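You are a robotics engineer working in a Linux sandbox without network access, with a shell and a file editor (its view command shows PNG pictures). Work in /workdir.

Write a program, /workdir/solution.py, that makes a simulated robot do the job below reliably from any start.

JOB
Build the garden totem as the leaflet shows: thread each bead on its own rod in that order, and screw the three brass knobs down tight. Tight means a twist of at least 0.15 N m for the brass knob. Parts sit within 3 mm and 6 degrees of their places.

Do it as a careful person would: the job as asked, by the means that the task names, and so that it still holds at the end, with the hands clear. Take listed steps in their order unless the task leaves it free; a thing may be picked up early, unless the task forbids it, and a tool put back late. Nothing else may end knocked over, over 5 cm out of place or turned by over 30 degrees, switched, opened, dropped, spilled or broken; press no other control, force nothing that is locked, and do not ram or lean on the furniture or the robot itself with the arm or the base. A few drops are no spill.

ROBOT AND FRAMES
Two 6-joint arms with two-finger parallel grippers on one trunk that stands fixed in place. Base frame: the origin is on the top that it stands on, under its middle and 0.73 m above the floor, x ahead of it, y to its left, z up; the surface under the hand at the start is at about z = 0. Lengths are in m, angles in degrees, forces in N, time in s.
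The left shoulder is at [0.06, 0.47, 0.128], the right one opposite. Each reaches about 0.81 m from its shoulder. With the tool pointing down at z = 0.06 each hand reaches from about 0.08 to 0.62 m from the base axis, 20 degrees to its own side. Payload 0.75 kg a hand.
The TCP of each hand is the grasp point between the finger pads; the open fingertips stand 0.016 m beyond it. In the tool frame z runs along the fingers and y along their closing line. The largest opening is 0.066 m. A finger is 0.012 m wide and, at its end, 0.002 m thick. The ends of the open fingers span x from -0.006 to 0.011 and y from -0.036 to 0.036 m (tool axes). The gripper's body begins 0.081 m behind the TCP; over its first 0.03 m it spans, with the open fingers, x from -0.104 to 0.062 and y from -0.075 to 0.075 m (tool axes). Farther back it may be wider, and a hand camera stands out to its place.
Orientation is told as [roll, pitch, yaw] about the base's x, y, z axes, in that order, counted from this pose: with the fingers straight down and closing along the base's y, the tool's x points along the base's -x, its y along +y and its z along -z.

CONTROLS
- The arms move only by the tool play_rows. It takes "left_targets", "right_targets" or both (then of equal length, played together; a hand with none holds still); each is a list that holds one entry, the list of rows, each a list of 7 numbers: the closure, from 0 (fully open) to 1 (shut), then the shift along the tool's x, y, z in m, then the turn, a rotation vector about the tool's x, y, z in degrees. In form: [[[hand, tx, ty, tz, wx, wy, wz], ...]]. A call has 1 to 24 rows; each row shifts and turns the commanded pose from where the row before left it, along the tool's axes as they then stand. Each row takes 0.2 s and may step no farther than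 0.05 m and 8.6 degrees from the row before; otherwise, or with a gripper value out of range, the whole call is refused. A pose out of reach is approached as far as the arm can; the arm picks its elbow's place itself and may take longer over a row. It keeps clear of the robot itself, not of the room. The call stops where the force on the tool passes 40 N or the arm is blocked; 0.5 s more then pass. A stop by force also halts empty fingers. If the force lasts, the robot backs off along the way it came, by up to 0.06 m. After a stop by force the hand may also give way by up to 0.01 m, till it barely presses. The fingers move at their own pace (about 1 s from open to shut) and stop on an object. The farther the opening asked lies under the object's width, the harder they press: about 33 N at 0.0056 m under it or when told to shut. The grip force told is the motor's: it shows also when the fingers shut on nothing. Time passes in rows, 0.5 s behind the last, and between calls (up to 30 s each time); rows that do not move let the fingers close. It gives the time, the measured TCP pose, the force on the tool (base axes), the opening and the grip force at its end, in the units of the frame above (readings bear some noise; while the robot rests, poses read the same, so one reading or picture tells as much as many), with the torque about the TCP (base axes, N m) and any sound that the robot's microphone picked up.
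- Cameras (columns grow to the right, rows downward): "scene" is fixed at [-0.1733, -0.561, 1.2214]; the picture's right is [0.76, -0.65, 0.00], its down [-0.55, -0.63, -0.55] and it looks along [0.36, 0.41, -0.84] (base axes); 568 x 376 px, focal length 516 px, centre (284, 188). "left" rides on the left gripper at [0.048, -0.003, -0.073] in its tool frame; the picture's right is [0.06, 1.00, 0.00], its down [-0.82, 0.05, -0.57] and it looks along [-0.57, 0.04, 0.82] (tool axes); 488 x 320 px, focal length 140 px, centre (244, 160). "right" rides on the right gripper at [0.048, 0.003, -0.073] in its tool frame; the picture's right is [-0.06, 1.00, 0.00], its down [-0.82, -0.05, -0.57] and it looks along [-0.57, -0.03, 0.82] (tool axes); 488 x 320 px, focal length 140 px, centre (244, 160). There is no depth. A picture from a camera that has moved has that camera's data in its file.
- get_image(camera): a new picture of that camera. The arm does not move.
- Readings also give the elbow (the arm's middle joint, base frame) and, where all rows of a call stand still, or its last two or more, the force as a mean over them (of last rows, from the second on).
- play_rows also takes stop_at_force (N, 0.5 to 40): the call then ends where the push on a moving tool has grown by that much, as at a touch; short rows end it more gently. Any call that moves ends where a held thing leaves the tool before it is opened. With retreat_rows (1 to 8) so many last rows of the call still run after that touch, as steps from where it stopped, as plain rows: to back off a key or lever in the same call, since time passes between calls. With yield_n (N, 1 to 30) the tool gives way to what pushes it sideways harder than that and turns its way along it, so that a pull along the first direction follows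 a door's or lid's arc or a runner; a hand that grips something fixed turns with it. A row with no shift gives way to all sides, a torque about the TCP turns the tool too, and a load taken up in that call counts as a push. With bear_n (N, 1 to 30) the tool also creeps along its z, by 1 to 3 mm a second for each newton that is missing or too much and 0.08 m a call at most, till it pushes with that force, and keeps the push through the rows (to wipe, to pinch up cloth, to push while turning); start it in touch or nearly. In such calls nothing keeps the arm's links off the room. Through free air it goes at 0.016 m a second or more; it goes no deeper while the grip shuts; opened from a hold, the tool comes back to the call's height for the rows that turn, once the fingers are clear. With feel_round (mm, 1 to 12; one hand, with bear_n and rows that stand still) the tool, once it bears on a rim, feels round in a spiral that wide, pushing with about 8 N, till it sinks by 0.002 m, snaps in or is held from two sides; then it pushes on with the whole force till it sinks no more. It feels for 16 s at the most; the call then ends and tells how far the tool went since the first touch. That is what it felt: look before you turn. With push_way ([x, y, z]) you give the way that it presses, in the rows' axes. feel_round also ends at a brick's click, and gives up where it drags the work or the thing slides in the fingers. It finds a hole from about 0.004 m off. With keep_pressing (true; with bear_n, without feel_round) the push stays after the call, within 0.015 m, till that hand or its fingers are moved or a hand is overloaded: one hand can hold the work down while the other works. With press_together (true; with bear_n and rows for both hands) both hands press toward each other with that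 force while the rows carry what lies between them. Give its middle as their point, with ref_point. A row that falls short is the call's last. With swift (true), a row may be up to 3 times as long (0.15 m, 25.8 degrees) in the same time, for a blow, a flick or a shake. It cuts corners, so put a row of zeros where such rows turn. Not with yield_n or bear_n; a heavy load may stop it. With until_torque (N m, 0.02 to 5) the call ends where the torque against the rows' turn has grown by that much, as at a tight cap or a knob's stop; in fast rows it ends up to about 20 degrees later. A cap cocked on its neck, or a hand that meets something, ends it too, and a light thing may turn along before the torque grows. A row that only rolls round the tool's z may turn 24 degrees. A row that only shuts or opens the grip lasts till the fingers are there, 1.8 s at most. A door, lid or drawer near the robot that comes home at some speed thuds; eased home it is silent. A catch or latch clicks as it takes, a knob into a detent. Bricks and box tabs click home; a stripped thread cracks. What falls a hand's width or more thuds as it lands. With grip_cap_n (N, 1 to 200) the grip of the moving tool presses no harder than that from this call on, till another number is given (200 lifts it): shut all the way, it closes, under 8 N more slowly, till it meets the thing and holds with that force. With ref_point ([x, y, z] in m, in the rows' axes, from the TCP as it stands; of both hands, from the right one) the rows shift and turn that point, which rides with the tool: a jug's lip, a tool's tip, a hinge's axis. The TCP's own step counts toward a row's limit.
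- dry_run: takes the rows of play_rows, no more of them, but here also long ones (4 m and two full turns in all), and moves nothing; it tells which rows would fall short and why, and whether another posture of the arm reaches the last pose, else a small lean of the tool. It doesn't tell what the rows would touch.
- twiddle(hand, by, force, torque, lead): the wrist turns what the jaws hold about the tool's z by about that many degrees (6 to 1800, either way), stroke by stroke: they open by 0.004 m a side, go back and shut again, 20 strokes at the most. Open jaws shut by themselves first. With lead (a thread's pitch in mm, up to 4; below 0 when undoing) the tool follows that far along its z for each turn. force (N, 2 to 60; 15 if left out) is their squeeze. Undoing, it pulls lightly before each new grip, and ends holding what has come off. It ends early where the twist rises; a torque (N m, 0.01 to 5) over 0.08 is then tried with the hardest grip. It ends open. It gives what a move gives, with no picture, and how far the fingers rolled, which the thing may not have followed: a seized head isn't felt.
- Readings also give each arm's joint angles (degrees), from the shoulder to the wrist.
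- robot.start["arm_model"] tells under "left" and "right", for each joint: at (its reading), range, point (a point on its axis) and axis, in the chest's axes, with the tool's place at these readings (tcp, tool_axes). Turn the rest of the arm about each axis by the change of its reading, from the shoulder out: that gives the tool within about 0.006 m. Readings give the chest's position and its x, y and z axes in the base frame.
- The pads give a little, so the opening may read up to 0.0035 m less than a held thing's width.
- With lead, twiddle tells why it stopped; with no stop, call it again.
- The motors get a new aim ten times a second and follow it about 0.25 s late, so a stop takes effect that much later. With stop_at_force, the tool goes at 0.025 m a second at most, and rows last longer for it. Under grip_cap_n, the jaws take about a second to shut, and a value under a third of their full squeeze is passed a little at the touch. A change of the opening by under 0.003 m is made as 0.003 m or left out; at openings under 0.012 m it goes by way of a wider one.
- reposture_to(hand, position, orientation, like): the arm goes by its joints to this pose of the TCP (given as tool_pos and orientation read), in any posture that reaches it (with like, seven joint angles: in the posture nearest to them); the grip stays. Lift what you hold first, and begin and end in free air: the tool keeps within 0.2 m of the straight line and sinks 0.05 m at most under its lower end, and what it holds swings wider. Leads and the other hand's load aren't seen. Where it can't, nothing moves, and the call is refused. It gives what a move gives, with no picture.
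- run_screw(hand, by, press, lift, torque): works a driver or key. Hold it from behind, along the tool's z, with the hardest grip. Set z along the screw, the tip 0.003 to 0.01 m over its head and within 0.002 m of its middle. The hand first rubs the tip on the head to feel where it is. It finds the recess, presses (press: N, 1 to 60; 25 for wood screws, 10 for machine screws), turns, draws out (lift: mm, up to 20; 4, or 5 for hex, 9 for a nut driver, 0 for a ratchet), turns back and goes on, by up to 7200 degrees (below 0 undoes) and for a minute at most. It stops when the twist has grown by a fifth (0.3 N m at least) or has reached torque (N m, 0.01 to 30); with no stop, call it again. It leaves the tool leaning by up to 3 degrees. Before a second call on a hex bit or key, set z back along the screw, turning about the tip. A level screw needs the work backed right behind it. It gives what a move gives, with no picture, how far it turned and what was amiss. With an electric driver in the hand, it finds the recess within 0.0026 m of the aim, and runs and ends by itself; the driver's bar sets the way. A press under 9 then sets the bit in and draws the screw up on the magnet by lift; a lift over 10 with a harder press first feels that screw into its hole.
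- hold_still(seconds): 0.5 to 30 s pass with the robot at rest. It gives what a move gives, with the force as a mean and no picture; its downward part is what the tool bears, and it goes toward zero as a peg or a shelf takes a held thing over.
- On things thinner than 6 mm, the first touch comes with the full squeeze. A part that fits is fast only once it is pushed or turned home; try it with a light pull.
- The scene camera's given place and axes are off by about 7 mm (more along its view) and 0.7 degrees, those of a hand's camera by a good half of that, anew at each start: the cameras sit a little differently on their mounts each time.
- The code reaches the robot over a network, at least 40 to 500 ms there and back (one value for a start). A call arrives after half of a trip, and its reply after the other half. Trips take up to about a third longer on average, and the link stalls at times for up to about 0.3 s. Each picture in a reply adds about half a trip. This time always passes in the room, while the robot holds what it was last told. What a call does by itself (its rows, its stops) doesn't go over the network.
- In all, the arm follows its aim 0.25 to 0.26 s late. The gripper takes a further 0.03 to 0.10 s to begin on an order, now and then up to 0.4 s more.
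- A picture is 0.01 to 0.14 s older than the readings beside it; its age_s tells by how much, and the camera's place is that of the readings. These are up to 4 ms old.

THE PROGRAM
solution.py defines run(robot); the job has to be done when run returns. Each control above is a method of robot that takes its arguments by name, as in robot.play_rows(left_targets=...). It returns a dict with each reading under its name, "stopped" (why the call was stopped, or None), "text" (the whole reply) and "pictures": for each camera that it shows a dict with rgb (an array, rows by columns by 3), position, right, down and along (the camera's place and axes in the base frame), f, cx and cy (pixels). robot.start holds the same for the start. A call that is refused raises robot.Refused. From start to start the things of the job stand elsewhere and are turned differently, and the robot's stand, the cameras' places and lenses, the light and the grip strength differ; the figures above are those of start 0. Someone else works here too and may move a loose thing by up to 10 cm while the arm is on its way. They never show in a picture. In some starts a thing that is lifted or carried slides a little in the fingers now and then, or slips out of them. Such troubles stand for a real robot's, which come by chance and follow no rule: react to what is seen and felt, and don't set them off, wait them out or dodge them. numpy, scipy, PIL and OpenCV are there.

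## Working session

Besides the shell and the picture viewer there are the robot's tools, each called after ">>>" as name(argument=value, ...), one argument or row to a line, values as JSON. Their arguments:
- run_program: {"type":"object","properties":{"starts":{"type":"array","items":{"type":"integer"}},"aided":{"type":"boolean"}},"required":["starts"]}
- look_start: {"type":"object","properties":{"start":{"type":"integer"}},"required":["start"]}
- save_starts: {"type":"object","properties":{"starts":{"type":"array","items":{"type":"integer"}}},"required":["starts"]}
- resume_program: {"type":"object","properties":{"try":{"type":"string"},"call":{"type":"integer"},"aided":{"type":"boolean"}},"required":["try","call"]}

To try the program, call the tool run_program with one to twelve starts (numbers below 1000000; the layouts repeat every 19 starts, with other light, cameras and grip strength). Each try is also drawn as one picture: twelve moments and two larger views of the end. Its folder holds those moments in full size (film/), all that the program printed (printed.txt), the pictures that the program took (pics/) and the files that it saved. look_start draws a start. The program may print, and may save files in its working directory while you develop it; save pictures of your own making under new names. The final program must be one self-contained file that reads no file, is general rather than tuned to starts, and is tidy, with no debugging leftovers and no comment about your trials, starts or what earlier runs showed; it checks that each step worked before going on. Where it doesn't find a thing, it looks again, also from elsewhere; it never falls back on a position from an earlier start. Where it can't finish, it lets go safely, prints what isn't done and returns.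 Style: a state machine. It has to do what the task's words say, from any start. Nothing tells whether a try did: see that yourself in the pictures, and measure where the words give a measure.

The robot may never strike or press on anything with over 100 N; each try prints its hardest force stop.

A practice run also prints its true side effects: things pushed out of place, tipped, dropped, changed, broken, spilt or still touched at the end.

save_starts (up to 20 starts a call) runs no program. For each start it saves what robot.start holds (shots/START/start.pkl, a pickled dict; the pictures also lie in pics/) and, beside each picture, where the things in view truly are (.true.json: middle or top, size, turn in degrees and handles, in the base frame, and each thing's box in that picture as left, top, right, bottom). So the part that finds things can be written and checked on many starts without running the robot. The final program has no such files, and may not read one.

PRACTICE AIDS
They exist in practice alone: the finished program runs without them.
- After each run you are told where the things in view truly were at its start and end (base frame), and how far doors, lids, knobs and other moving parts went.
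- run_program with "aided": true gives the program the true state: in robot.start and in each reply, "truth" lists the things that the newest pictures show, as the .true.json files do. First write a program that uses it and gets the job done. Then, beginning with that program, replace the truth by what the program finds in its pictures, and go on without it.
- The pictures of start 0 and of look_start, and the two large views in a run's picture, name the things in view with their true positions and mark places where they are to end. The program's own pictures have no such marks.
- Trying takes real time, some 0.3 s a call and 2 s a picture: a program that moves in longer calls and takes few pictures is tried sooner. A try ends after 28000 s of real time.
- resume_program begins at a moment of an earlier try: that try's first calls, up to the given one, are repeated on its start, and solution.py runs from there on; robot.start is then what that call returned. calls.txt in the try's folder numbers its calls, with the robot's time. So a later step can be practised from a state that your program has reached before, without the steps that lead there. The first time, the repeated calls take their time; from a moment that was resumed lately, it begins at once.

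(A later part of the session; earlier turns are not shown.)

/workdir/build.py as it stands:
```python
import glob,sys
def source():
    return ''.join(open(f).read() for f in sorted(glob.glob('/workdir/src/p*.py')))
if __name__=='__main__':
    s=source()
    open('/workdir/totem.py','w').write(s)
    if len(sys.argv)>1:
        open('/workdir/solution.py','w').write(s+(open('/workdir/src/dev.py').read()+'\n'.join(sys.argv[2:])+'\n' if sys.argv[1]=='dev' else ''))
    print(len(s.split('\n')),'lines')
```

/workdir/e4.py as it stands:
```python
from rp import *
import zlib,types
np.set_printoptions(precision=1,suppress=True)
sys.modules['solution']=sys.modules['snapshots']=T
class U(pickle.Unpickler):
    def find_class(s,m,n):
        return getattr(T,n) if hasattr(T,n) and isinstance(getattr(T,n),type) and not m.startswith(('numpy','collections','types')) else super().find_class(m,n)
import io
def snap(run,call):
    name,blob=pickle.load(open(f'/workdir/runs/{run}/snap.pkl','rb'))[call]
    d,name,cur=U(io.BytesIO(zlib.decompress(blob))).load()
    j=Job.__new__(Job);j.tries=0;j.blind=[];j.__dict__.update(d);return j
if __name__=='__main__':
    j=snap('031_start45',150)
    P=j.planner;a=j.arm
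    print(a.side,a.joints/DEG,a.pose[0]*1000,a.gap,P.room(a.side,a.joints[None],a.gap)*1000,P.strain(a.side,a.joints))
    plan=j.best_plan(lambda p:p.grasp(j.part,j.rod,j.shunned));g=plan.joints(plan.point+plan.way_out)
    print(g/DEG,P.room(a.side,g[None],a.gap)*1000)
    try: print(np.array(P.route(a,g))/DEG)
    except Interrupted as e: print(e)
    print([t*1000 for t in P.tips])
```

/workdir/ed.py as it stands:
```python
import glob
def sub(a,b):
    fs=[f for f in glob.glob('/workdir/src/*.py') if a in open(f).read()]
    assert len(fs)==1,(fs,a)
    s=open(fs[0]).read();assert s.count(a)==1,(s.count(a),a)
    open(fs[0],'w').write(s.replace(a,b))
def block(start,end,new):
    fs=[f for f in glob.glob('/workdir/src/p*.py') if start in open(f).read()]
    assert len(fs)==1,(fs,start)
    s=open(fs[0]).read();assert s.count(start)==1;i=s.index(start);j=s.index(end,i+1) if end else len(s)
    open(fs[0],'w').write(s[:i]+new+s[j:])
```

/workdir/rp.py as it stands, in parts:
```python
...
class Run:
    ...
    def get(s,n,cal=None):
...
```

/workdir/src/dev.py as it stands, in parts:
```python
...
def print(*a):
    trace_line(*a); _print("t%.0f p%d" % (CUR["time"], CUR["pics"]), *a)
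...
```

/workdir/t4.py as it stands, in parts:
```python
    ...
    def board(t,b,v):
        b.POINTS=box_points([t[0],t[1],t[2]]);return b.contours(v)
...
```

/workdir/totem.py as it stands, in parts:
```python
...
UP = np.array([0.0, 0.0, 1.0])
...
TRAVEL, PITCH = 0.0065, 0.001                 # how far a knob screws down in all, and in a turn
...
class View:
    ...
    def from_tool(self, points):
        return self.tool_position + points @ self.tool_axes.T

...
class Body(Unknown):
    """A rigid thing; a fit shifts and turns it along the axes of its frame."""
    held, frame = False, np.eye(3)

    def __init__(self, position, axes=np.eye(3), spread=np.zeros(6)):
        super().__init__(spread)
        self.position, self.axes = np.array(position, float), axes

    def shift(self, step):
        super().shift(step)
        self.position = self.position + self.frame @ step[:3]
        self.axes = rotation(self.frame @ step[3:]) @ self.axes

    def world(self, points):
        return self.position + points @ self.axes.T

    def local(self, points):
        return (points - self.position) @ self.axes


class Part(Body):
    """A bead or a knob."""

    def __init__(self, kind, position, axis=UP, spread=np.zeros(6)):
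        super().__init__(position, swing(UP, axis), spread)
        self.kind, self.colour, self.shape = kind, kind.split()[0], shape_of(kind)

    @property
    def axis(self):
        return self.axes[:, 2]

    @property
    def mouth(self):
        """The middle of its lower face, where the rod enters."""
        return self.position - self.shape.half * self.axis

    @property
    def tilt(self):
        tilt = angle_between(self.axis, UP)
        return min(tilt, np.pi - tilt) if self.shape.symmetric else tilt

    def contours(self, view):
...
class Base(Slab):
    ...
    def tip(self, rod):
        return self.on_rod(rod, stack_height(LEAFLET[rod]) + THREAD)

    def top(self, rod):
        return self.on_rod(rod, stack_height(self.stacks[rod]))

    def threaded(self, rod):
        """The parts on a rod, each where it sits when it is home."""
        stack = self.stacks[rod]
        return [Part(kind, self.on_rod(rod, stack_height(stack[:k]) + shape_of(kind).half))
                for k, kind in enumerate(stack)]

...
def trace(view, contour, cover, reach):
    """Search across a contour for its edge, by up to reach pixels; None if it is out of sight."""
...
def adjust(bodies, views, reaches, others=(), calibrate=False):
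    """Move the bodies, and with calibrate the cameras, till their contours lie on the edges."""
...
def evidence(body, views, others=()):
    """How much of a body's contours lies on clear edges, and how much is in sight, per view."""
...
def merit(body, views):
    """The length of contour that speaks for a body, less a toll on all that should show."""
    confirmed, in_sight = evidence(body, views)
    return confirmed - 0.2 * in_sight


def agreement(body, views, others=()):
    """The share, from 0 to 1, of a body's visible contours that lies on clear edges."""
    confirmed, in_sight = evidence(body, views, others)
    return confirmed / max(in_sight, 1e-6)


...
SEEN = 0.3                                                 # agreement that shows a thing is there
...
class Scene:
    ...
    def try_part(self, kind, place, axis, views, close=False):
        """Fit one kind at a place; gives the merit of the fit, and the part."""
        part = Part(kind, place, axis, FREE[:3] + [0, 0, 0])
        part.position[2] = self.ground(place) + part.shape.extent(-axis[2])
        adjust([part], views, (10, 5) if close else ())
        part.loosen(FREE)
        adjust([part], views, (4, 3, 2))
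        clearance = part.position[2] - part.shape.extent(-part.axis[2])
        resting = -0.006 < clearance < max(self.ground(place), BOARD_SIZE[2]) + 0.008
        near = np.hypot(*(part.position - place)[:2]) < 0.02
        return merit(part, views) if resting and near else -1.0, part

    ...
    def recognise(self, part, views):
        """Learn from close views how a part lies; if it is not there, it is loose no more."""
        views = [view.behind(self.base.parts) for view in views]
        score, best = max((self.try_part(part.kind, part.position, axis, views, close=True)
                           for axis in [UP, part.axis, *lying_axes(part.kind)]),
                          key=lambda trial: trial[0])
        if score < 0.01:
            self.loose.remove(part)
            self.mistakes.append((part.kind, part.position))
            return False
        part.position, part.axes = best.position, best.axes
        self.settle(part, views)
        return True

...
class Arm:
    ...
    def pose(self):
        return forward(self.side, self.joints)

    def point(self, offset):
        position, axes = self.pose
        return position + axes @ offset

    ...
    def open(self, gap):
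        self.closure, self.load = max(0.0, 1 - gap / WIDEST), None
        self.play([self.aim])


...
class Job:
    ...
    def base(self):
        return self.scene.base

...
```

```bash
cd /workdir; cat > e_.py <<'E'
from ed import *
sub('''    held, frame = False, np.eye(3)

    def __init__(self, position, axes=np.eye(3), spread=np.zeros(6)):''','''    held, frame = False, np.eye(3)
    plainness = 1.0           # how clearly its contours show, against those of most things

    def __init__(self, position, axes=np.eye(3), spread=np.zeros(6)):''')
sub('''    @property
    def mouth(self):''','''    @property
    def plainness(self):
        """A barrel shows little but its bare face, which has the colour of the board."""
        return 0.75 if "barrel" in self.kind else 1.0

    @property
    def mouth(self):''')
sub('''    """The share, from 0 to 1, of a body's visible contours that lies on clear edges."""
    confirmed, in_sight = evidence(body, views, others)
    return confirmed / max(in_sight, 1e-6)''','''    """The share of a body's visible contours that lies on clear edges, by its plainness."""
    confirmed, in_sight = evidence(body, views, others)
    return confirmed / max(in_sight, 1e-6) / body.plainness''')
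sub("return merit(part, views) if resting and near else -1.0, part","return merit(part, views) if resting and near else -np.inf, part")
sub("        if score < 0.01:\n","        if score == -np.inf or agreement(best, views) < 0.8 * SEEN:\n")
E
python e_.py; python build.py; python t10.py | cut -c1-100
```

```text
2092 lines
pro 0 57 r0 r  mt   1.3   2.3  3.4  load -2.3 -0.1 10.8  grasp -0.9  7.8
pro 0 70 r1 r  mt   0.7   0.4  2.3  load -1.5 -0.2  7.8  grasp -0.2  6.3
pro 0 67 r1 l  mt  -0.0   0.3  3.8  load -1.5  0.0  8.0  grasp -0.5  7.0
pro 0 74 r0 l  mt   3.2   0.5  3.7  load -1.2 -0.0  8.8  grasp -0.2  8.7
pro 0 57 r0 r  mt   0.5  -0.3  2.5  load -1.2  0.0 10.3  grasp  0.3  6.7
pro 0 66 r2 r  mt   0.3  -0.3  2.0  load -1.1 -0.2  7.7  grasp -1.1  7.8
pro 0 71 r2 r  mt  -0.0  -0.2  2.4  load -0.7 -0.1  9.0  grasp  1.2  7.6
pro 0 75 r1 l  mt  -1.0   0.4  3.7  load -0.4 -0.1 10.1  grasp -0.4 10.5
pro 0 73 r0 l  mt  -1.1   0.4  4.5  load -0.2  0.3  8.7  grasp  0.4  7.3
pro 0 66 r0 l  mt  -0.3   1.3  5.3  load  0.2 -0.0  6.0  grasp  0.0  6.9
pro 1 57 r0 r  mt   0.5  -3.1  6.9  load -1.2  0.0 10.3  grasp  0.3  6.7
reg 0 62 r1 l  mt  -0.8  -1.1  6.6  load -2.1  0.0  8.9  grasp -0.8  6.5
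reg 0 73 r0 l  mt  -2.5   0.1  7.3  load -2.0  0.3  8.9  grasp -0.5  6.6
reg 0 68 r1 l  mt  -2.6  -1.6  5.4  load -1.7 -0.3  8.7  grasp  0.3  7.0
reg 0 75 r0 r  mt  -0.7  -2.8  5.6  load -1.5 -0.3  7.5  grasp -0.8  6.2
reg 0 74 r0 l  mt  -0.4  -1.1  5.9  load -1.5  0.0  7.7  grasp -0.9  7.6
reg 0 64 r1 l  mt  -1.1   0.3  5.0  load -1.4  0.2 10.0  grasp  0.3  7.8
reg 0 64 r0 l  mt   0.3   0.1  6.6  load -1.2  0.2  8.1  grasp -0.5  7.2
reg 0 71 r1 l  mt  -0.4   0.9  4.8  load -1.1  0.1  5.4  grasp -1.2  6.7
reg 0 67 r0 l  mt  -0.6   1.5  6.3  load -1.1 -0.0  8.3  grasp -0.5  6.9
reg 0 70 r0 r  mt  -2.2  -0.0  7.3  load -1.0 -0.3  7.7  grasp -0.2  6.4
reg 0 40 r2 r  mt  -0.4  -1.4  6.0  load -0.9 -0.2  8.4  grasp  0.2  6.7
reg 0 40 r1 r  mt  -0.5  -1.0  3.8  load -0.9  0.0  6.6  grasp -0.4  7.3
reg 0 62 r0 l  mt  -1.4  -0.7  7.0  load -0.9  0.0 15.0  grasp -0.3  6.9
reg 0 61 r0 r  mt   1.1  -0.2  5.3  load -0.9 -0.2  5.1  grasp -1.0  5.0
reg 0 63 r0 r  mt   1.1  -0.5  5.1  load -0.9 -0.0  8.2  grasp -0.4  7.6
reg 0 57 r1 l  mt   1.0  -0.3  4.8  load -0.8 -0.0  6.7  grasp -0.9  6.5
reg 0 71 r0 l  mt  -0.3   0.9  4.5  load -0.8  0.1  7.2  grasp -0.5  7.5
reg 0 70 r2 l  mt   0.8   1.4  5.8  load -0.7 -0.1  6.1  grasp -0.5  6.7
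reg 0 62 r2 l  mt  -1.0  -0.9  6.3  load -0.6 -0.0  8.6  grasp  0.2  6.8
reg 0 61 r1 r  mt   0.1   1.3  4.2  load -0.5 -0.0  8.6  grasp -1.5  9.0
reg 0 72 r0 r  mt  -0.0  -2.6  6.7  load -0.5 -0.1  7.1  grasp -0.5  7.2
reg 0 75 r2 l  mt  -0.2   0.1  6.1  load -0.4  0.1  5.2  grasp -0.9  5.3
reg 0 69 r1 l  mt   0.7  -0.3  4.8  load -0.4  0.0  6.4  grasp -0.1  6.7
reg 0 64 r2 r  mt   1.3  -0.9  4.2  load -0.4 -0.1  6.3  grasp -0.9  6.2
reg 0 72 r2 r  mt  -0.6  -1.2  2.6  load -0.3 -0.1  5.8  grasp -0.1  6.2
reg 0 63 r1 l  mt  -0.3   0.2  4.6  load -0.1  0.2  6.7  grasp -0.8  7.5
reg 0 73 r2 r  mt   0.4  -1.0  4.8  load -0.1 -0.0  9.8  grasp  0.3  9.1
reg 0 57 r0 l  mt   0.6  -0.4  5.3  load  0.0  0.0  5.6  grasp -0.5  6.0
reg 0 74 r2 l  mt  -1.1  -0.6  5.2  load  0.1  0.0  9.5  grasp  0.7  8.7
reg 0 72 r1 r  mt  -1.7  -1.9  6.6  load  0.2 -0.0  7.5  grasp  0.5  6.9
reg 0 73 r1 l  mt  -0.4   0.3  4.0  load  0.2  0.3  7.4  grasp  0.2  7.5
reg 0 69 r0 l  mt   1.3  -1.0  7.0  load  0.3 -0.1  5.9  grasp  0.2  4.8
reg 0 68 r0 r  mt   1.5   0.4  6.4  load  0.3  0.0  7.8  grasp -0.8  7.5
reg 0 69 r2 r  mt  -0.4   1.9  4.4  load  0.6 -0.0  7.3  grasp  0.0  6.8
reg 0 61 r2 l  mt  -0.4   0.4  1.9  load  0.7  0.0  4.5  grasp -0.9  4.2
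reg 0 40 r0 l  mt  -0.2   0.8  5.5  load  0.7  0.0  8.4  grasp -0.1  8.0
reg 0 66 r0 l  mt  -0.1   1.5  4.8  load  1.0  0.0  5.1  grasp  0.9  5.6
reg 0 63 r2 l  mt   0.3  -0.1  6.5  load  1.1  0.1  7.0  grasp  0.1  6.8
reg 0 68 r2 l  mt  -0.4  -2.0  5.5  load  1.2 -0.0  5.4  grasp  1.1  5.9
reg 0 74 r1 l  mt  -1.0  -0.7  5.1  load  1.5  0.1  6.6  grasp  1.3  5.8
reg 0 67 r2 r  mt  -1.6  -1.6  4.4  load  1.5 -0.0  5.5  grasp  0.7  7.3
reg 1 70 r1 r  mt  -2.7  -1.9  6.2  load -1.5 -0.2  7.8  grasp -0.2  6.3
reg 1 67 r1 l  mt  -1.1   1.6  6.3  load -1.5  0.0  8.0  grasp -0.5  7.0
reg 1 66 r2 r  mt  -2.4  -1.8  5.9  load -1.1 -0.2  7.7  grasp -1.1  7.8
reg 1 71 r2 r  mt  -1.2  -2.6  3.1  load -0.7 -0.1  9.0  grasp  1.2  7.6
reg 1 75 r1 l  mt  -1.1   1.3  6.0  load -0.4 -0.1 10.1  grasp -0.4 10.5
[-0.46690959 -0.3799918   5.38023443 -0.44690749 -0.01867485  7.50590727
 -0.22826087  6.91521739] [1.05044407 1.1928172  1.17958204 0.89924477 0.13250658 1.78571239
 0.65297415 1.11276534]
[[ 1.    0.25 -0.16  0.27  0.15 -0.36 -0.26 -0.15]
 [ 0.25  1.   -0.05  0.1   0.46 -0.05 -0.27  0.12]
 [-0.16 -0.05  1.   -0.29 -0.05  0.36 -0.06  0.03]
 [ 0.27  0.1  -0.29  1.    0.18 -0.38  0.5  -0.12]
 [ 0.15  0.46 -0.05  0.18  1.    0.07  0.03  0.13]
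 [-0.36 -0.05  0.36 -0.38  0.07  1.    0.08  0.58]
 [-0.26 -0.27 -0.06  0.5   0.03  0.08  1.   -0.  ]
 [-0.15  0.12  0.03 -0.12  0.13  0.58 -0.    1.  ]]
```

```bash
cd /workdir; sed -n 1,373p src/p5_plan.py | grep -n -A42 "def delivery"; sed -n 1,373p src/p5_plan.py | grep -n -A26 "def screwing("
```

```text
307:    def delivery(self, side, load, rod):
308-        return self.mounting(side, load, rod) or self.relay(side, load, rod)
309-
310-    def grasps(self, side, part):
311-        """One hand's best grasp for each way in which the part may come to lie in it."""
312-        top = part.axis * (-1 if part.shape.symmetric and part.axis[2] < 0 else 1)
313-        poses = hand_pose(AZIMUTHS, np.arange(-140, 141, 7) * DEG).reshape(-1, 3, 3)
314-        axes = turn(2, np.arctan2(top[1], top[0])) @ turn(1, angle_between(top, UP)) @ poses
315-        axes = np.r_[axes, poses] if part.tilt > 8 * DEG else axes
316-        axes = axes[axes[:, 2, 2] < -np.cos(52 * DEG)]
317-        tops = top @ axes
318-        tops *= np.where(part.shape.symmetric & (tops[:, 2:] > 0), -1, 1)
319-
320-        offsets = np.outer(np.linspace(0.004, 0.0135, 11), UP)
321-        offsets = offsets[5:] if part.kind == KNOB else offsets + [0.003, 0, 0]
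322-        gap, places = self.opening(part, 0.018), part.position - offsets @ np.swapaxes(axes, 1, 2)
323-        clear = np.minimum(*(self.tip_room(places, axes[:, None], width)
324-                             for width in (gap, 2 * part.shape.radius)))
325-        clear = clear + self.slack > min(part.shape.half / 4, 0.003)
326-        offsets = offsets[clear.argmax(1)]
327-        cost = (np.where(clear.any(1), 0, np.inf) + 0.7 * ramp(offsets[:, 2], 0.009, 0.0135)
328-                + 6 * abs(tops[:, 1]) + abs(axes[:, 2, 1]) + 0.8 * angle_between(tops, -UP)
329-                + 0.3 * (1 + axes[:, 2, 2]))
330-        positions = part.position - (axes @ offsets[..., None])[..., 0]
331-        cost = self.assess(side, positions, axes, BACK_OFF * backwards(axes), gap, cost, most=400)
332-        best = {}
333-        for k in np.argsort(cost)[:np.isfinite(cost).sum()]:
334-            best.setdefault(tuple((tops[k] * 9).round()), k)
335-        loads = {k: Part(part.kind, offsets[k], tops[k]) for k in best.values()}
336-        return [Plan(cost[k], side, axes[k], part.position, load, gap) for k, load in loads.items()]
337-
338-    def grasp(self, part, rod, shunned=()):
339-        """The grasp that gets a part best to its rod; it differs from shunned ones if it can."""
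340-        plans = [plan for side in SIDES for plan in self.grasps(side, part)]
341-        for plan, other in product(plans, shunned):
342-            plan.cost += 2 * np.exp(-np.linalg.norm(plan.axes - other.axes) / 0.4
343-                                    - np.linalg.norm(plan.point - other.point) / 0.03)
344-        best = Plan(np.inf)
345-        for plan in sorted(plans, key=lambda plan: plan.cost)[:18]:
346-            if plan.cost < best.cost:
347-                plan.cost += self.delivery(plan.side, plan.load, rod).cost
348-                best = cheapest([best, plan])
349-        return best
226:    def screwing(self, side, tip, margin=0.003):
227-        """A pose for turning a knob on a tip or a margin beside it: upright, or nearly so."""
228-        leans = np.r_[[0 * UP], circle(1.5 * DEG, 0, 8), circle(3 * DEG, 0, 8)]
229-        axes = Rotation.from_rotvec(leans).as_matrix() @ hand_pose(-SIDES[side], 0)
230-        joints = inverse(side, tip + circle(margin, 0.024, 8), axes[:, None])
231-        cost = self.strain(side, joints).max(1) + np.linalg.norm(leans, axis=1) / DEG
232-        return Plan(cost.min(), side, axes[cost.argmin()])
233-
234-    def reaches(self, base, margin):
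235-        """Whether each rod of a base has an arm that can screw there, with a margin to spare."""
236-        return all(any(self.screwing(side, tip, margin) for side in SIDES)
237-                   for tip in map(base.tip, RODS))
238-
239-    def screwing_side(self, rod):
240-        plan = cheapest(self.screwing(side, self.tips[rod]) for side in SIDES)
241-        return plan.side if plan else None
242-
243-    def mounting(self, side, load, rod):
244-        """The best pose in which to let a held part go on its rod."""
245-        slant, half, top = angle_between(load.axis, -UP), load.shape.half, self.base.top(rod)
246-        axes = self.base.level @ upright(load)
247-        if load.kind == KNOB:
248-            axes = swing(-UP, self.screwing(side, self.tips[rod]).axes[:, 2]) @ axes
249-            true = slant < 6 * DEG and abs(load.position[0]) < 0.003 and load.position[2] > 0
250-            falls, allowed = np.array([THREAD]), true and side == self.screwing_side(rod)
251-        else:
252-            highest = max(np.linalg.norm(self.tips[rod] - top) - 0.02, 0.003)
```

```bash
cd /workdir; cat > g5.py <<'E'
from rp import *
import re
from e4 import snap
D=[]
for d in sorted(glob.glob('runs/051*')+glob.glob('runs/04[67]*')+glob.glob('runs/036_start40')+glob.glob('runs/037_start64')):
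    R=Run(d[5:]);L=open(d+'/trace.txt').read().split('\n')
    heads=[(i,l.split()) for i,l in enumerate(L) if re.match(r'[a-z_]+ t\d',l)]
    SN=pickle.load(open(d+'/snap.pkl','rb'))
    for k,(i,w) in enumerate(heads):
        if w[0]!='catch_thread': continue
        j=snap(d[5:],int(w[2][1:]));n=int(w[3][1:])+1
        nx=[h[1][0] for h in heads[k+1:k+4]]
        looked=int(heads[k+1][1][3][1:])>=n
        z0=j.arm.point(j.arm.load.mouth)-j.base.tip(j.rod)
        if looked:
            v,S=R.get(n)
            D.append((d[14:],n,j.rod,nx,z0,j.arm.pose[0],v,S))
        else: print(d[14:],n,'no picture',nx,(z0*1000).round(1))
pickle.dump(D,open('/tmp/catch.pkl','wb'));print(len(D))
E
python g5.py
cat > g6.py <<'E'
from rp import *
D=pickle.load(open('/tmp/catch.pkl','rb'))
np.set_printoptions(precision=1,suppress=True)
def fitk(view):
    load=view.load
    part=Part(load.kind,view.from_tool(load.position),view.tool_axes@load.axis,[0.002,0.0005,0.004,0,0,0]);part.held,part.frame=True,view.tool_axes
    adjust([part],[view],(12,6,3,2));return part
def test(S,rod,view,knob):
    mouth,fits=knob.mouth,[]
    gap=mouth-S.base.top(rod)
    for lift in (0*UP,gap-TRAVEL*UP):
        beads=[Part(b.kind,b.position+lift,UP,[0.002,0.002,0.004,0,0,0]) for b in S.base.threaded(rod)[-2:]]
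        wide=max(beads,key=lambda b:b.shape.radius)
        adjust([wide],[view],(6,3,2),beads)
        fits.append((round(agreement(wide,[view],beads),2),(gap-lift-wide.value[:3])*1000))
    return fits
if __name__=='__main__':
  for r,n,rod,nx,z0,p0,v,S in sorted(D,key=lambda x:(x[3][0],x[3][1]!='screw')):
    k=fitk(v);f=test(S,rod,v,k);b=max(f,key=lambda t:t[0])
    print(r,'p%d r%d'%(n,rod),' '.join(x[:3] for x in nx),'sink %.1f rise %4.1f'%(z0[2]*1000,(v.tool_position-p0)[2]*1000),'k %.2f'%agreement(k,[v]),k.value[[0,2]]*1000,'| %.2f lat %.1f gap %.1f'%(b[0],np.hypot(*b[1][:2]),b[1][2]))
E
python g6.py
```

```text
40 149 no picture ['regrip', 'screw', 'regrip'] [-0.6  0.4 -5.5]
40 168 no picture ['regrip', 'screw', 'regrip'] [-1.  1. -6.]
40 186 no picture ['regrip', 'screw', 'regrip'] [-0.8  0.6 -3.8]
64 113 no picture ['regrip', 'screw', 'regrip'] [-0.2 -0.2 -6.6]
64 164 no picture ['regrip', 'screw', 'regrip'] [-0.1  1.1 -5. ]
61 188 no picture ['regrip', 'screw', 'regrip'] [-0.3  0.4 -1.9]
61 218 no picture ['regrip', 'screw', 'regrip'] [ 0.7 -1.  -4.2]
62 127 no picture ['regrip', 'screw', 'regrip'] [ 1.2  1.2 -6.9]
62 170 no picture ['regrip', 'screw', 'regrip'] [ 1.4  0.3 -6.6]
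57 337 no picture ['regrip', 'screw', 'regrip'] [ 0.3 -0.8 -5.3]
57 375 no picture ['regrip', 'screw', 'regrip'] [ 0.2 -1.2 -4.8]
63 131 no picture ['regrip', 'screw', 'regrip'] [ 0.9  0.8 -5.1]
63 172 no picture ['regrip', 'screw', 'regrip'] [-0.1  0.4 -4.6]
66 162 no picture ['regrip', 'screw', 'regrip'] [-2.7  1.2 -5.9]
67 202 no picture ['regrip', 'screw', 'regrip'] [-2.   1.1 -4.4]
67 221 no picture ['regrip', 'recover', 'verify'] [-1.1  1.2 -6.4]
68 137 no picture ['regrip', 'screw', 'regrip'] [ 1.5  0.4 -6.4]
68 178 no picture ['regrip', 'screw', 'regrip'] [ 2.2  2.  -5.5]
69 116 no picture ['regrip', 'screw', 'regrip'] [ 0.1 -1.9 -4.4]
69 140 no picture ['regrip', 'screw', 'regrip'] [ 0.1 -0.8 -4.8]
70 125 no picture ['regrip', 'screw', 'regrip'] [-1.4 -0.6 -5.8]
70 145 no picture ['regrip', 'screw', 'regrip'] [-3.2  0.4 -6.2]
71 144 no picture ['regrip', 'screw', 'regrip'] [-1.7  2.3 -3.1]
71 172 no picture ['regrip', 'screw', 'regrip'] [-0.8  0.6 -4.8]
72 125 no picture ['regrip', 'screw', 'regrip'] [-0.6  2.6 -6.6]
72 143 no picture ['regrip', 'screw', 'regrip'] [-1.3  0.4 -2.6]
72 161 no picture ['regrip', 'screw', 'regrip'] [-2.3  0.8 -6.6]
73 168 no picture ['regrip', 'screw', 'regrip'] [-0.1  0.4 -4. ]
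74 133 no picture ['regrip', 'screw', 'regrip'] [ 1.3  0.4 -5.8]
74 175 no picture ['regrip', 'screw', 'regrip'] [ 1.1  0.8 -5. ]
75 109 no picture ['regrip', 'screw', 'regrip'] [-1.4  2.6 -5.6]
75 163 no picture ['regrip', 'screw', 'regrip'] [-0.9  1.4 -6. ]
59
57 p278 r0 pro cat reg sink -3.4 rise  8.7 k 0.63 [ 1.7 -2.1] | 0.73 lat 4.4 gap 18.7
57 p294 r0 pro cat pro sink -2.5 rise 12.8 k 0.59 [ 1.6 -2.1] | 0.64 lat 1.7 gap 22.4
57 p295 r0 pro cat pro sink -6.9 rise  3.5 k 0.49 [ 8.6 -7.4] | 0.80 lat 8.6 gap 14.7
57 p296 r0 pro cat pro sink -9.6 rise 16.2 k 0.49 [ 3.9 -2.2] | 0.68 lat 7.0 gap 19.4
57 p297 r0 pro cat reg sink -12.5 rise 12.9 k 0.63 [1.  0.8] | 0.03 lat 4.3 gap 10.3
66 p117 r0 pro cat reg sink -5.3 rise  2.0 k 0.55 [ 2.  -2.8] | 0.85 lat 3.1 gap 6.3
66 p161 r2 pro cat reg sink -2.0 rise  9.8 k 0.59 [ 1.7 -2.2] | 0.54 lat 1.9 gap 21.4
67 p220 r1 pro cat reg sink -3.8 rise 16.8 k 0.55 [ 0.5 -0.2] | 0.76 lat 3.5 gap 24.7
70 p144 r1 pro cat reg sink -2.3 rise 13.2 k 0.58 [ 1.1 -1.4] | 0.62 lat 5.8 gap 20.7
71 p143 r2 pro cat reg sink -2.4 rise 13.2 k 0.62 [1.  1.6] | 0.52 lat 1.5 gap 21.1
73 p95 r0 pro cat pro sink -4.6 rise 12.2 k 0.58 [-0.5  0.9] | 0.85 lat 2.2 gap 19.1
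73 p96 r0 pro cat pro sink -9.1 rise 11.3 k 0.62 [-1.1  0.1] | 0.82 lat 2.4 gap 14.6
73 p97 r0 pro cat pro sink -10.8 rise 10.4 k 0.61 [-1.5 -1.6] | 0.78 lat 1.3 gap 13.6
73 p98 r0 pro cat pro sink -12.0 rise 11.3 k 0.54 [-2.2 -2.9] | 0.80 lat 2.1 gap 15.3
73 p99 r0 pro cat pro sink -12.4 rise 14.2 k 0.58 [-2.1 -2.8] | 0.81 lat 1.9 gap 16.9
73 p100 r0 pro cat pro sink -13.2 rise 13.1 k 0.57 [-1.8 -3.2] | 0.82 lat 1.5 gap 15.5
73 p101 r0 pro cat pro sink -13.0 rise 12.1 k 0.62 [-1.4 -2.8] | 0.78 lat 2.5 gap 14.6
73 p102 r0 pro cat pro sink -13.3 rise 13.1 k 0.61 [-1.5 -2.8] | 0.81 lat 0.4 gap 15.1
73 p103 r0 pro cat pro sink -13.4 rise 11.2 k 0.62 [-1.4 -2.9] | 0.77 lat 1.5 gap 13.2
73 p104 r0 pro cat pro sink -13.3 rise 13.1 k 0.60 [-1.7 -2.5] | 0.87 lat 2.7 gap 14.9
73 p105 r0 pro cat pro sink -13.3 rise 12.8 k 0.60 [-1.3 -3.1] | 0.83 lat 1.7 gap 14.7
73 p106 r0 pro cat pro sink -13.2 rise 12.1 k 0.60 [-1.4 -2.9] | 0.81 lat 2.2 gap 14.5
73 p107 r0 pro cat pro sink -13.2 rise 12.4 k 0.60 [-1.4 -2.9] | 0.87 lat 2.1 gap 14.3
73 p108 r0 pro cat pro sink -13.5 rise 12.3 k 0.62 [ -0.7 -10.8] | 0.80 lat 6.0 gap 21.2
73 p109 r0 pro cat pro sink -13.7 rise 14.7 k 0.63 [ -0.6 -10.9] | 0.82 lat 3.2 gap 24.0
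73 p110 r0 pro cat pro sink -13.6 rise 12.9 k 0.55 [ -0.8 -11.3] | 0.81 lat 4.4 gap 22.9
73 p111 r0 pro cat pro sink -13.5 rise 13.4 k 0.56 [ -0.8 -11.3] | 0.84 lat 5.4 gap 23.2
73 p112 r0 pro cat pro sink -13.2 rise 13.6 k 0.52 [ -0.8 -11.4] | 0.81 lat 3.7 gap 23.9
73 p113 r0 pro cat pro sink -13.4 rise 14.2 k 0.51 [ -0.6 -11.6] | 0.79 lat 5.1 gap 24.6
73 p114 r0 pro rec ins sink -13.5 rise 13.3 k 0.55 [ -0.6 -11.6] | 0.82 lat 6.8 gap 23.7
74 p108 r0 pro cat pro sink -3.7 rise  9.4 k 0.69 [ 0.6 -2.9] | 0.77 lat 6.8 gap 19.3
74 p109 r0 pro cat pro sink -8.8 rise  4.7 k 0.55 [-0.5 -1.6] | 0.69 lat 11.9 gap 7.6
74 p110 r0 pro cat pro sink -12.7 rise 15.4 k 0.51 [-1.  -1.2] | 0.67 lat 12.4 gap 13.7
74 p111 r0 pro cat pro sink -14.1 rise  9.8 k 0.49 [-1.8 -1.4] | 0.67 lat 14.2 gap 6.2
74 p112 r0 pro cat pro sink -14.5 rise 10.3 k 0.46 [-0.9 -2.8] | 0.57 lat 14.5 gap 9.1
74 p113 r0 pro cat pro sink -13.7 rise 16.0 k 0.47 [-1.8 -1.8] | 0.66 lat 14.5 gap 13.8
74 p114 r0 pro cat pro sink -13.7 rise  9.8 k 0.45 [-1.8 -2.1] | 0.57 lat 18.3 gap 7.5
74 p115 r0 pro cat pro sink -14.1 rise 11.3 k 0.45 [-2.5 -1.8] | 0.63 lat 14.8 gap 8.8
74 p116 r0 pro cat pro sink -13.9 rise  7.4 k 0.40 [-1.1 -2.9] | 0.56 lat 17.7 gap 5.8
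74 p117 r0 pro cat reg sink -16.9 rise  9.2 k 0.48 [-1.5 -2.4] | 0.59 lat 18.6 gap 4.0
75 p162 r1 pro cat reg sink -3.7 rise 16.9 k 0.66 [ 0.4 -0.3] | 0.73 lat 2.0 gap 23.2
64 p133 r2 reg scr reg sink -4.2 rise  3.3 k 0.58 [1.3 0.4] | 0.64 lat 0.6 gap 3.2
61 p173 r0 reg scr reg sink -5.3 rise  3.7 k 0.57 [0.7 0.4] | 0.83 lat 1.2 gap 4.0
62 p146 r2 reg scr reg sink -6.3 rise  6.0 k 0.57 [ 0.9 -0.4] | 0.66 lat 2.3 gap 4.2
63 p146 r2 reg scr reg sink -6.5 rise  2.4 k 0.56 [-0.7 -1.3] | 0.79 lat 0.9 gap 3.3
66 p133 r0 reg scr reg sink -4.8 rise  4.9 k 0.53 [ 2.1 -2.4] | 0.81 lat 3.1 gap 6.8
67 p161 r0 reg scr reg sink -6.3 rise  4.3 k 0.51 [ 4.1 -4.3] | 0.72 lat 4.5 gap 9.6
68 p164 r2 reg scr reg sink -5.5 rise  1.5 k 0.52 [-0.2 -0.7] | 0.83 lat 1.8 gap 3.8
69 p97 r0 reg scr reg sink -7.0 rise  3.5 k 0.50 [ 3.5 -2. ] | 0.79 lat 3.6 gap 8.2
70 p108 r0 reg scr reg sink -7.3 rise  4.0 k 0.51 [ 3.9 -4.1] | 0.75 lat 2.7 gap 7.5
71 p113 r0 reg scr reg sink -4.5 rise  1.8 k 0.52 [ 1.2 -2.4] | 0.85 lat 2.1 gap 7.2
73 p122 r0 reg scr reg sink -7.3 rise  3.0 k 0.54 [ 4.  -3.5] | 0.85 lat 3.4 gap 8.3
73 p139 r2 reg scr reg sink -4.8 rise  7.3 k 0.63 [2.2 4.7] | 0.81 lat 1.5 gap 4.0
74 p151 r2 reg scr reg sink -5.1 rise  3.0 k 0.55 [ 0.5 -0.8] | 0.73 lat 1.4 gap 3.6
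75 p133 r2 reg scr reg sink -6.1 rise  6.2 k 0.57 [-0.2 -0.6] | 0.86 lat 2.2 gap 5.5
57 p279 r0 reg rec ver sink -13.1 rise  2.4 k 0.51 [3.9 0.3] | 0.05 lat 7.7 gap 0.5
57 p298 r0 reg rec ver sink -14.5 rise  7.1 k 0.60 [ 1.8 -0.3] | 0.01 lat 10.0 gap 1.9
66 p118 r0 reg rec ver sink -11.9 rise  0.1 k 0.62 [0.4 1.6] | 0.03 lat 7.3 gap -3.5
74 p118 r0 reg rec ver sink -15.1 rise  5.2 k 0.49 [-1.6 -2.5] | 0.50 lat 19.6 gap 1.4
```

```bash
cd /workdir; sed -i 's/\[0.002,0.0005,0.004,0,0,0\]/[0,0.0005,0.004,0,0,0]/' g6.py; python g6.py | grep -v -E "^73 p(9[89]|1[01])|^74 p11[0-6]"
```

```text
57 p278 r0 pro cat reg sink -3.4 rise  8.7 k 0.56 [ 0.  -0.2] | 0.73 lat 5.4 gap 16.7
57 p294 r0 pro cat pro sink -2.5 rise 12.8 k 0.51 [ 0.  -0.2] | 0.64 lat 0.3 gap 20.5
57 p295 r0 pro cat pro sink -6.9 rise  3.5 k 0.48 [0.  2.6] | 0.80 lat 0.2 gap 4.7
57 p296 r0 pro cat pro sink -9.6 rise 16.2 k 0.47 [0.  2.6] | 0.68 lat 3.3 gap 14.6
57 p297 r0 pro cat reg sink -12.5 rise 12.9 k 0.61 [0. 2.] | 0.03 lat 3.4 gap 9.0
66 p117 r0 pro cat reg sink -5.3 rise  2.0 k 0.61 [ 0.  -0.4] | 0.84 lat 1.2 gap 4.2
66 p161 r2 pro cat reg sink -2.0 rise  9.8 k 0.57 [ 0.  -0.1] | 0.54 lat 2.6 gap 19.3
67 p220 r1 pro cat reg sink -3.8 rise 16.8 k 0.55 [0.  0.3] | 0.76 lat 3.1 gap 24.2
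70 p144 r1 pro cat reg sink -2.3 rise 13.2 k 0.55 [0. 0.] | 0.62 lat 6.4 gap 19.3
71 p143 r2 pro cat reg sink -2.4 rise 13.2 k 0.60 [0. 3.] | 0.52 lat 2.5 gap 19.7
73 p95 r0 pro cat pro sink -4.6 rise 12.2 k 0.58 [-0.   0.2] | 0.85 lat 1.9 gap 19.8
73 p96 r0 pro cat pro sink -9.1 rise 11.3 k 0.55 [-0.  -1.4] | 0.82 lat 2.6 gap 16.0
73 p97 r0 pro cat pro sink -10.8 rise 10.4 k 0.52 [-0.  -3.5] | 0.78 lat 1.9 gap 15.5
74 p108 r0 pro cat pro sink -3.7 rise  9.4 k 0.67 [ 0.  -2.2] | 0.77 lat 6.8 gap 18.6
74 p109 r0 pro cat pro sink -8.8 rise  4.7 k 0.52 [-0.  -2.1] | 0.69 lat 11.6 gap 8.1
74 p117 r0 pro cat reg sink -16.9 rise  9.2 k 0.43 [-0.  -3.8] | 0.59 lat 18.8 gap 5.5
75 p162 r1 pro cat reg sink -3.7 rise 16.9 k 0.64 [0.  0.1] | 0.73 lat 1.6 gap 22.8
64 p133 r2 reg scr reg sink -4.2 rise  3.3 k 0.52 [0. 2.] | 0.63 lat 0.9 gap 1.7
61 p173 r0 reg scr reg sink -5.3 rise  3.7 k 0.56 [0.  1.1] | 0.83 lat 0.6 gap 3.4
62 p146 r2 reg scr reg sink -6.3 rise  6.0 k 0.54 [0.  0.8] | 0.65 lat 1.7 gap 4.1
63 p146 r2 reg scr reg sink -6.5 rise  2.4 k 0.54 [-0. -2.] | 0.77 lat 1.5 gap 3.8
66 p133 r0 reg scr reg sink -4.8 rise  4.9 k 0.57 [0.  0.3] | 0.81 lat 2.0 gap 4.1
67 p161 r0 reg scr reg sink -6.3 rise  4.3 k 0.47 [0.  0.2] | 0.74 lat 1.0 gap 5.3
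68 p164 r2 reg scr reg sink -5.5 rise  1.5 k 0.52 [-0. -1.] | 0.83 lat 2.0 gap 4.0
69 p97 r0 reg scr reg sink -7.0 rise  3.5 k 0.55 [0.  1.6] | 0.79 lat 0.5 gap 4.6
70 p108 r0 reg scr reg sink -7.3 rise  4.0 k 0.53 [0.  0.5] | 0.75 lat 1.7 gap 2.9
71 p113 r0 reg scr reg sink -4.5 rise  1.8 k 0.56 [ 0.  -1.1] | 0.85 lat 1.6 gap 6.1
73 p122 r0 reg scr reg sink -7.3 rise  3.0 k 0.52 [0.  1.1] | 0.85 lat 0.7 gap 4.6
73 p139 r2 reg scr reg sink -4.8 rise  7.3 k 0.49 [0.  7.7] | 0.81 lat 1.0 gap 1.0
74 p151 r2 reg scr reg sink -5.1 rise  3.0 k 0.55 [ 0.  -0.1] | 0.74 lat 0.9 gap 3.2
75 p133 r2 reg scr reg sink -6.1 rise  6.2 k 0.57 [-0.  -0.8] | 0.86 lat 2.4 gap 5.8
57 p279 r0 reg rec ver sink -13.1 rise  2.4 k 0.45 [0.  5.2] | 0.05 lat 10.2 gap -4.4
57 p298 r0 reg rec ver sink -14.5 rise  7.1 k 0.55 [0.  2.1] | 0.01 lat 8.4 gap -0.5
66 p118 r0 reg rec ver sink -11.9 rise  0.1 k 0.62 [0.  2.3] | 0.03 lat 7.6 gap -4.2
74 p118 r0 reg rec ver sink -15.1 rise  5.2 k 0.44 [-0. -4.] | 0.50 lat 19.8 gap 2.9
```

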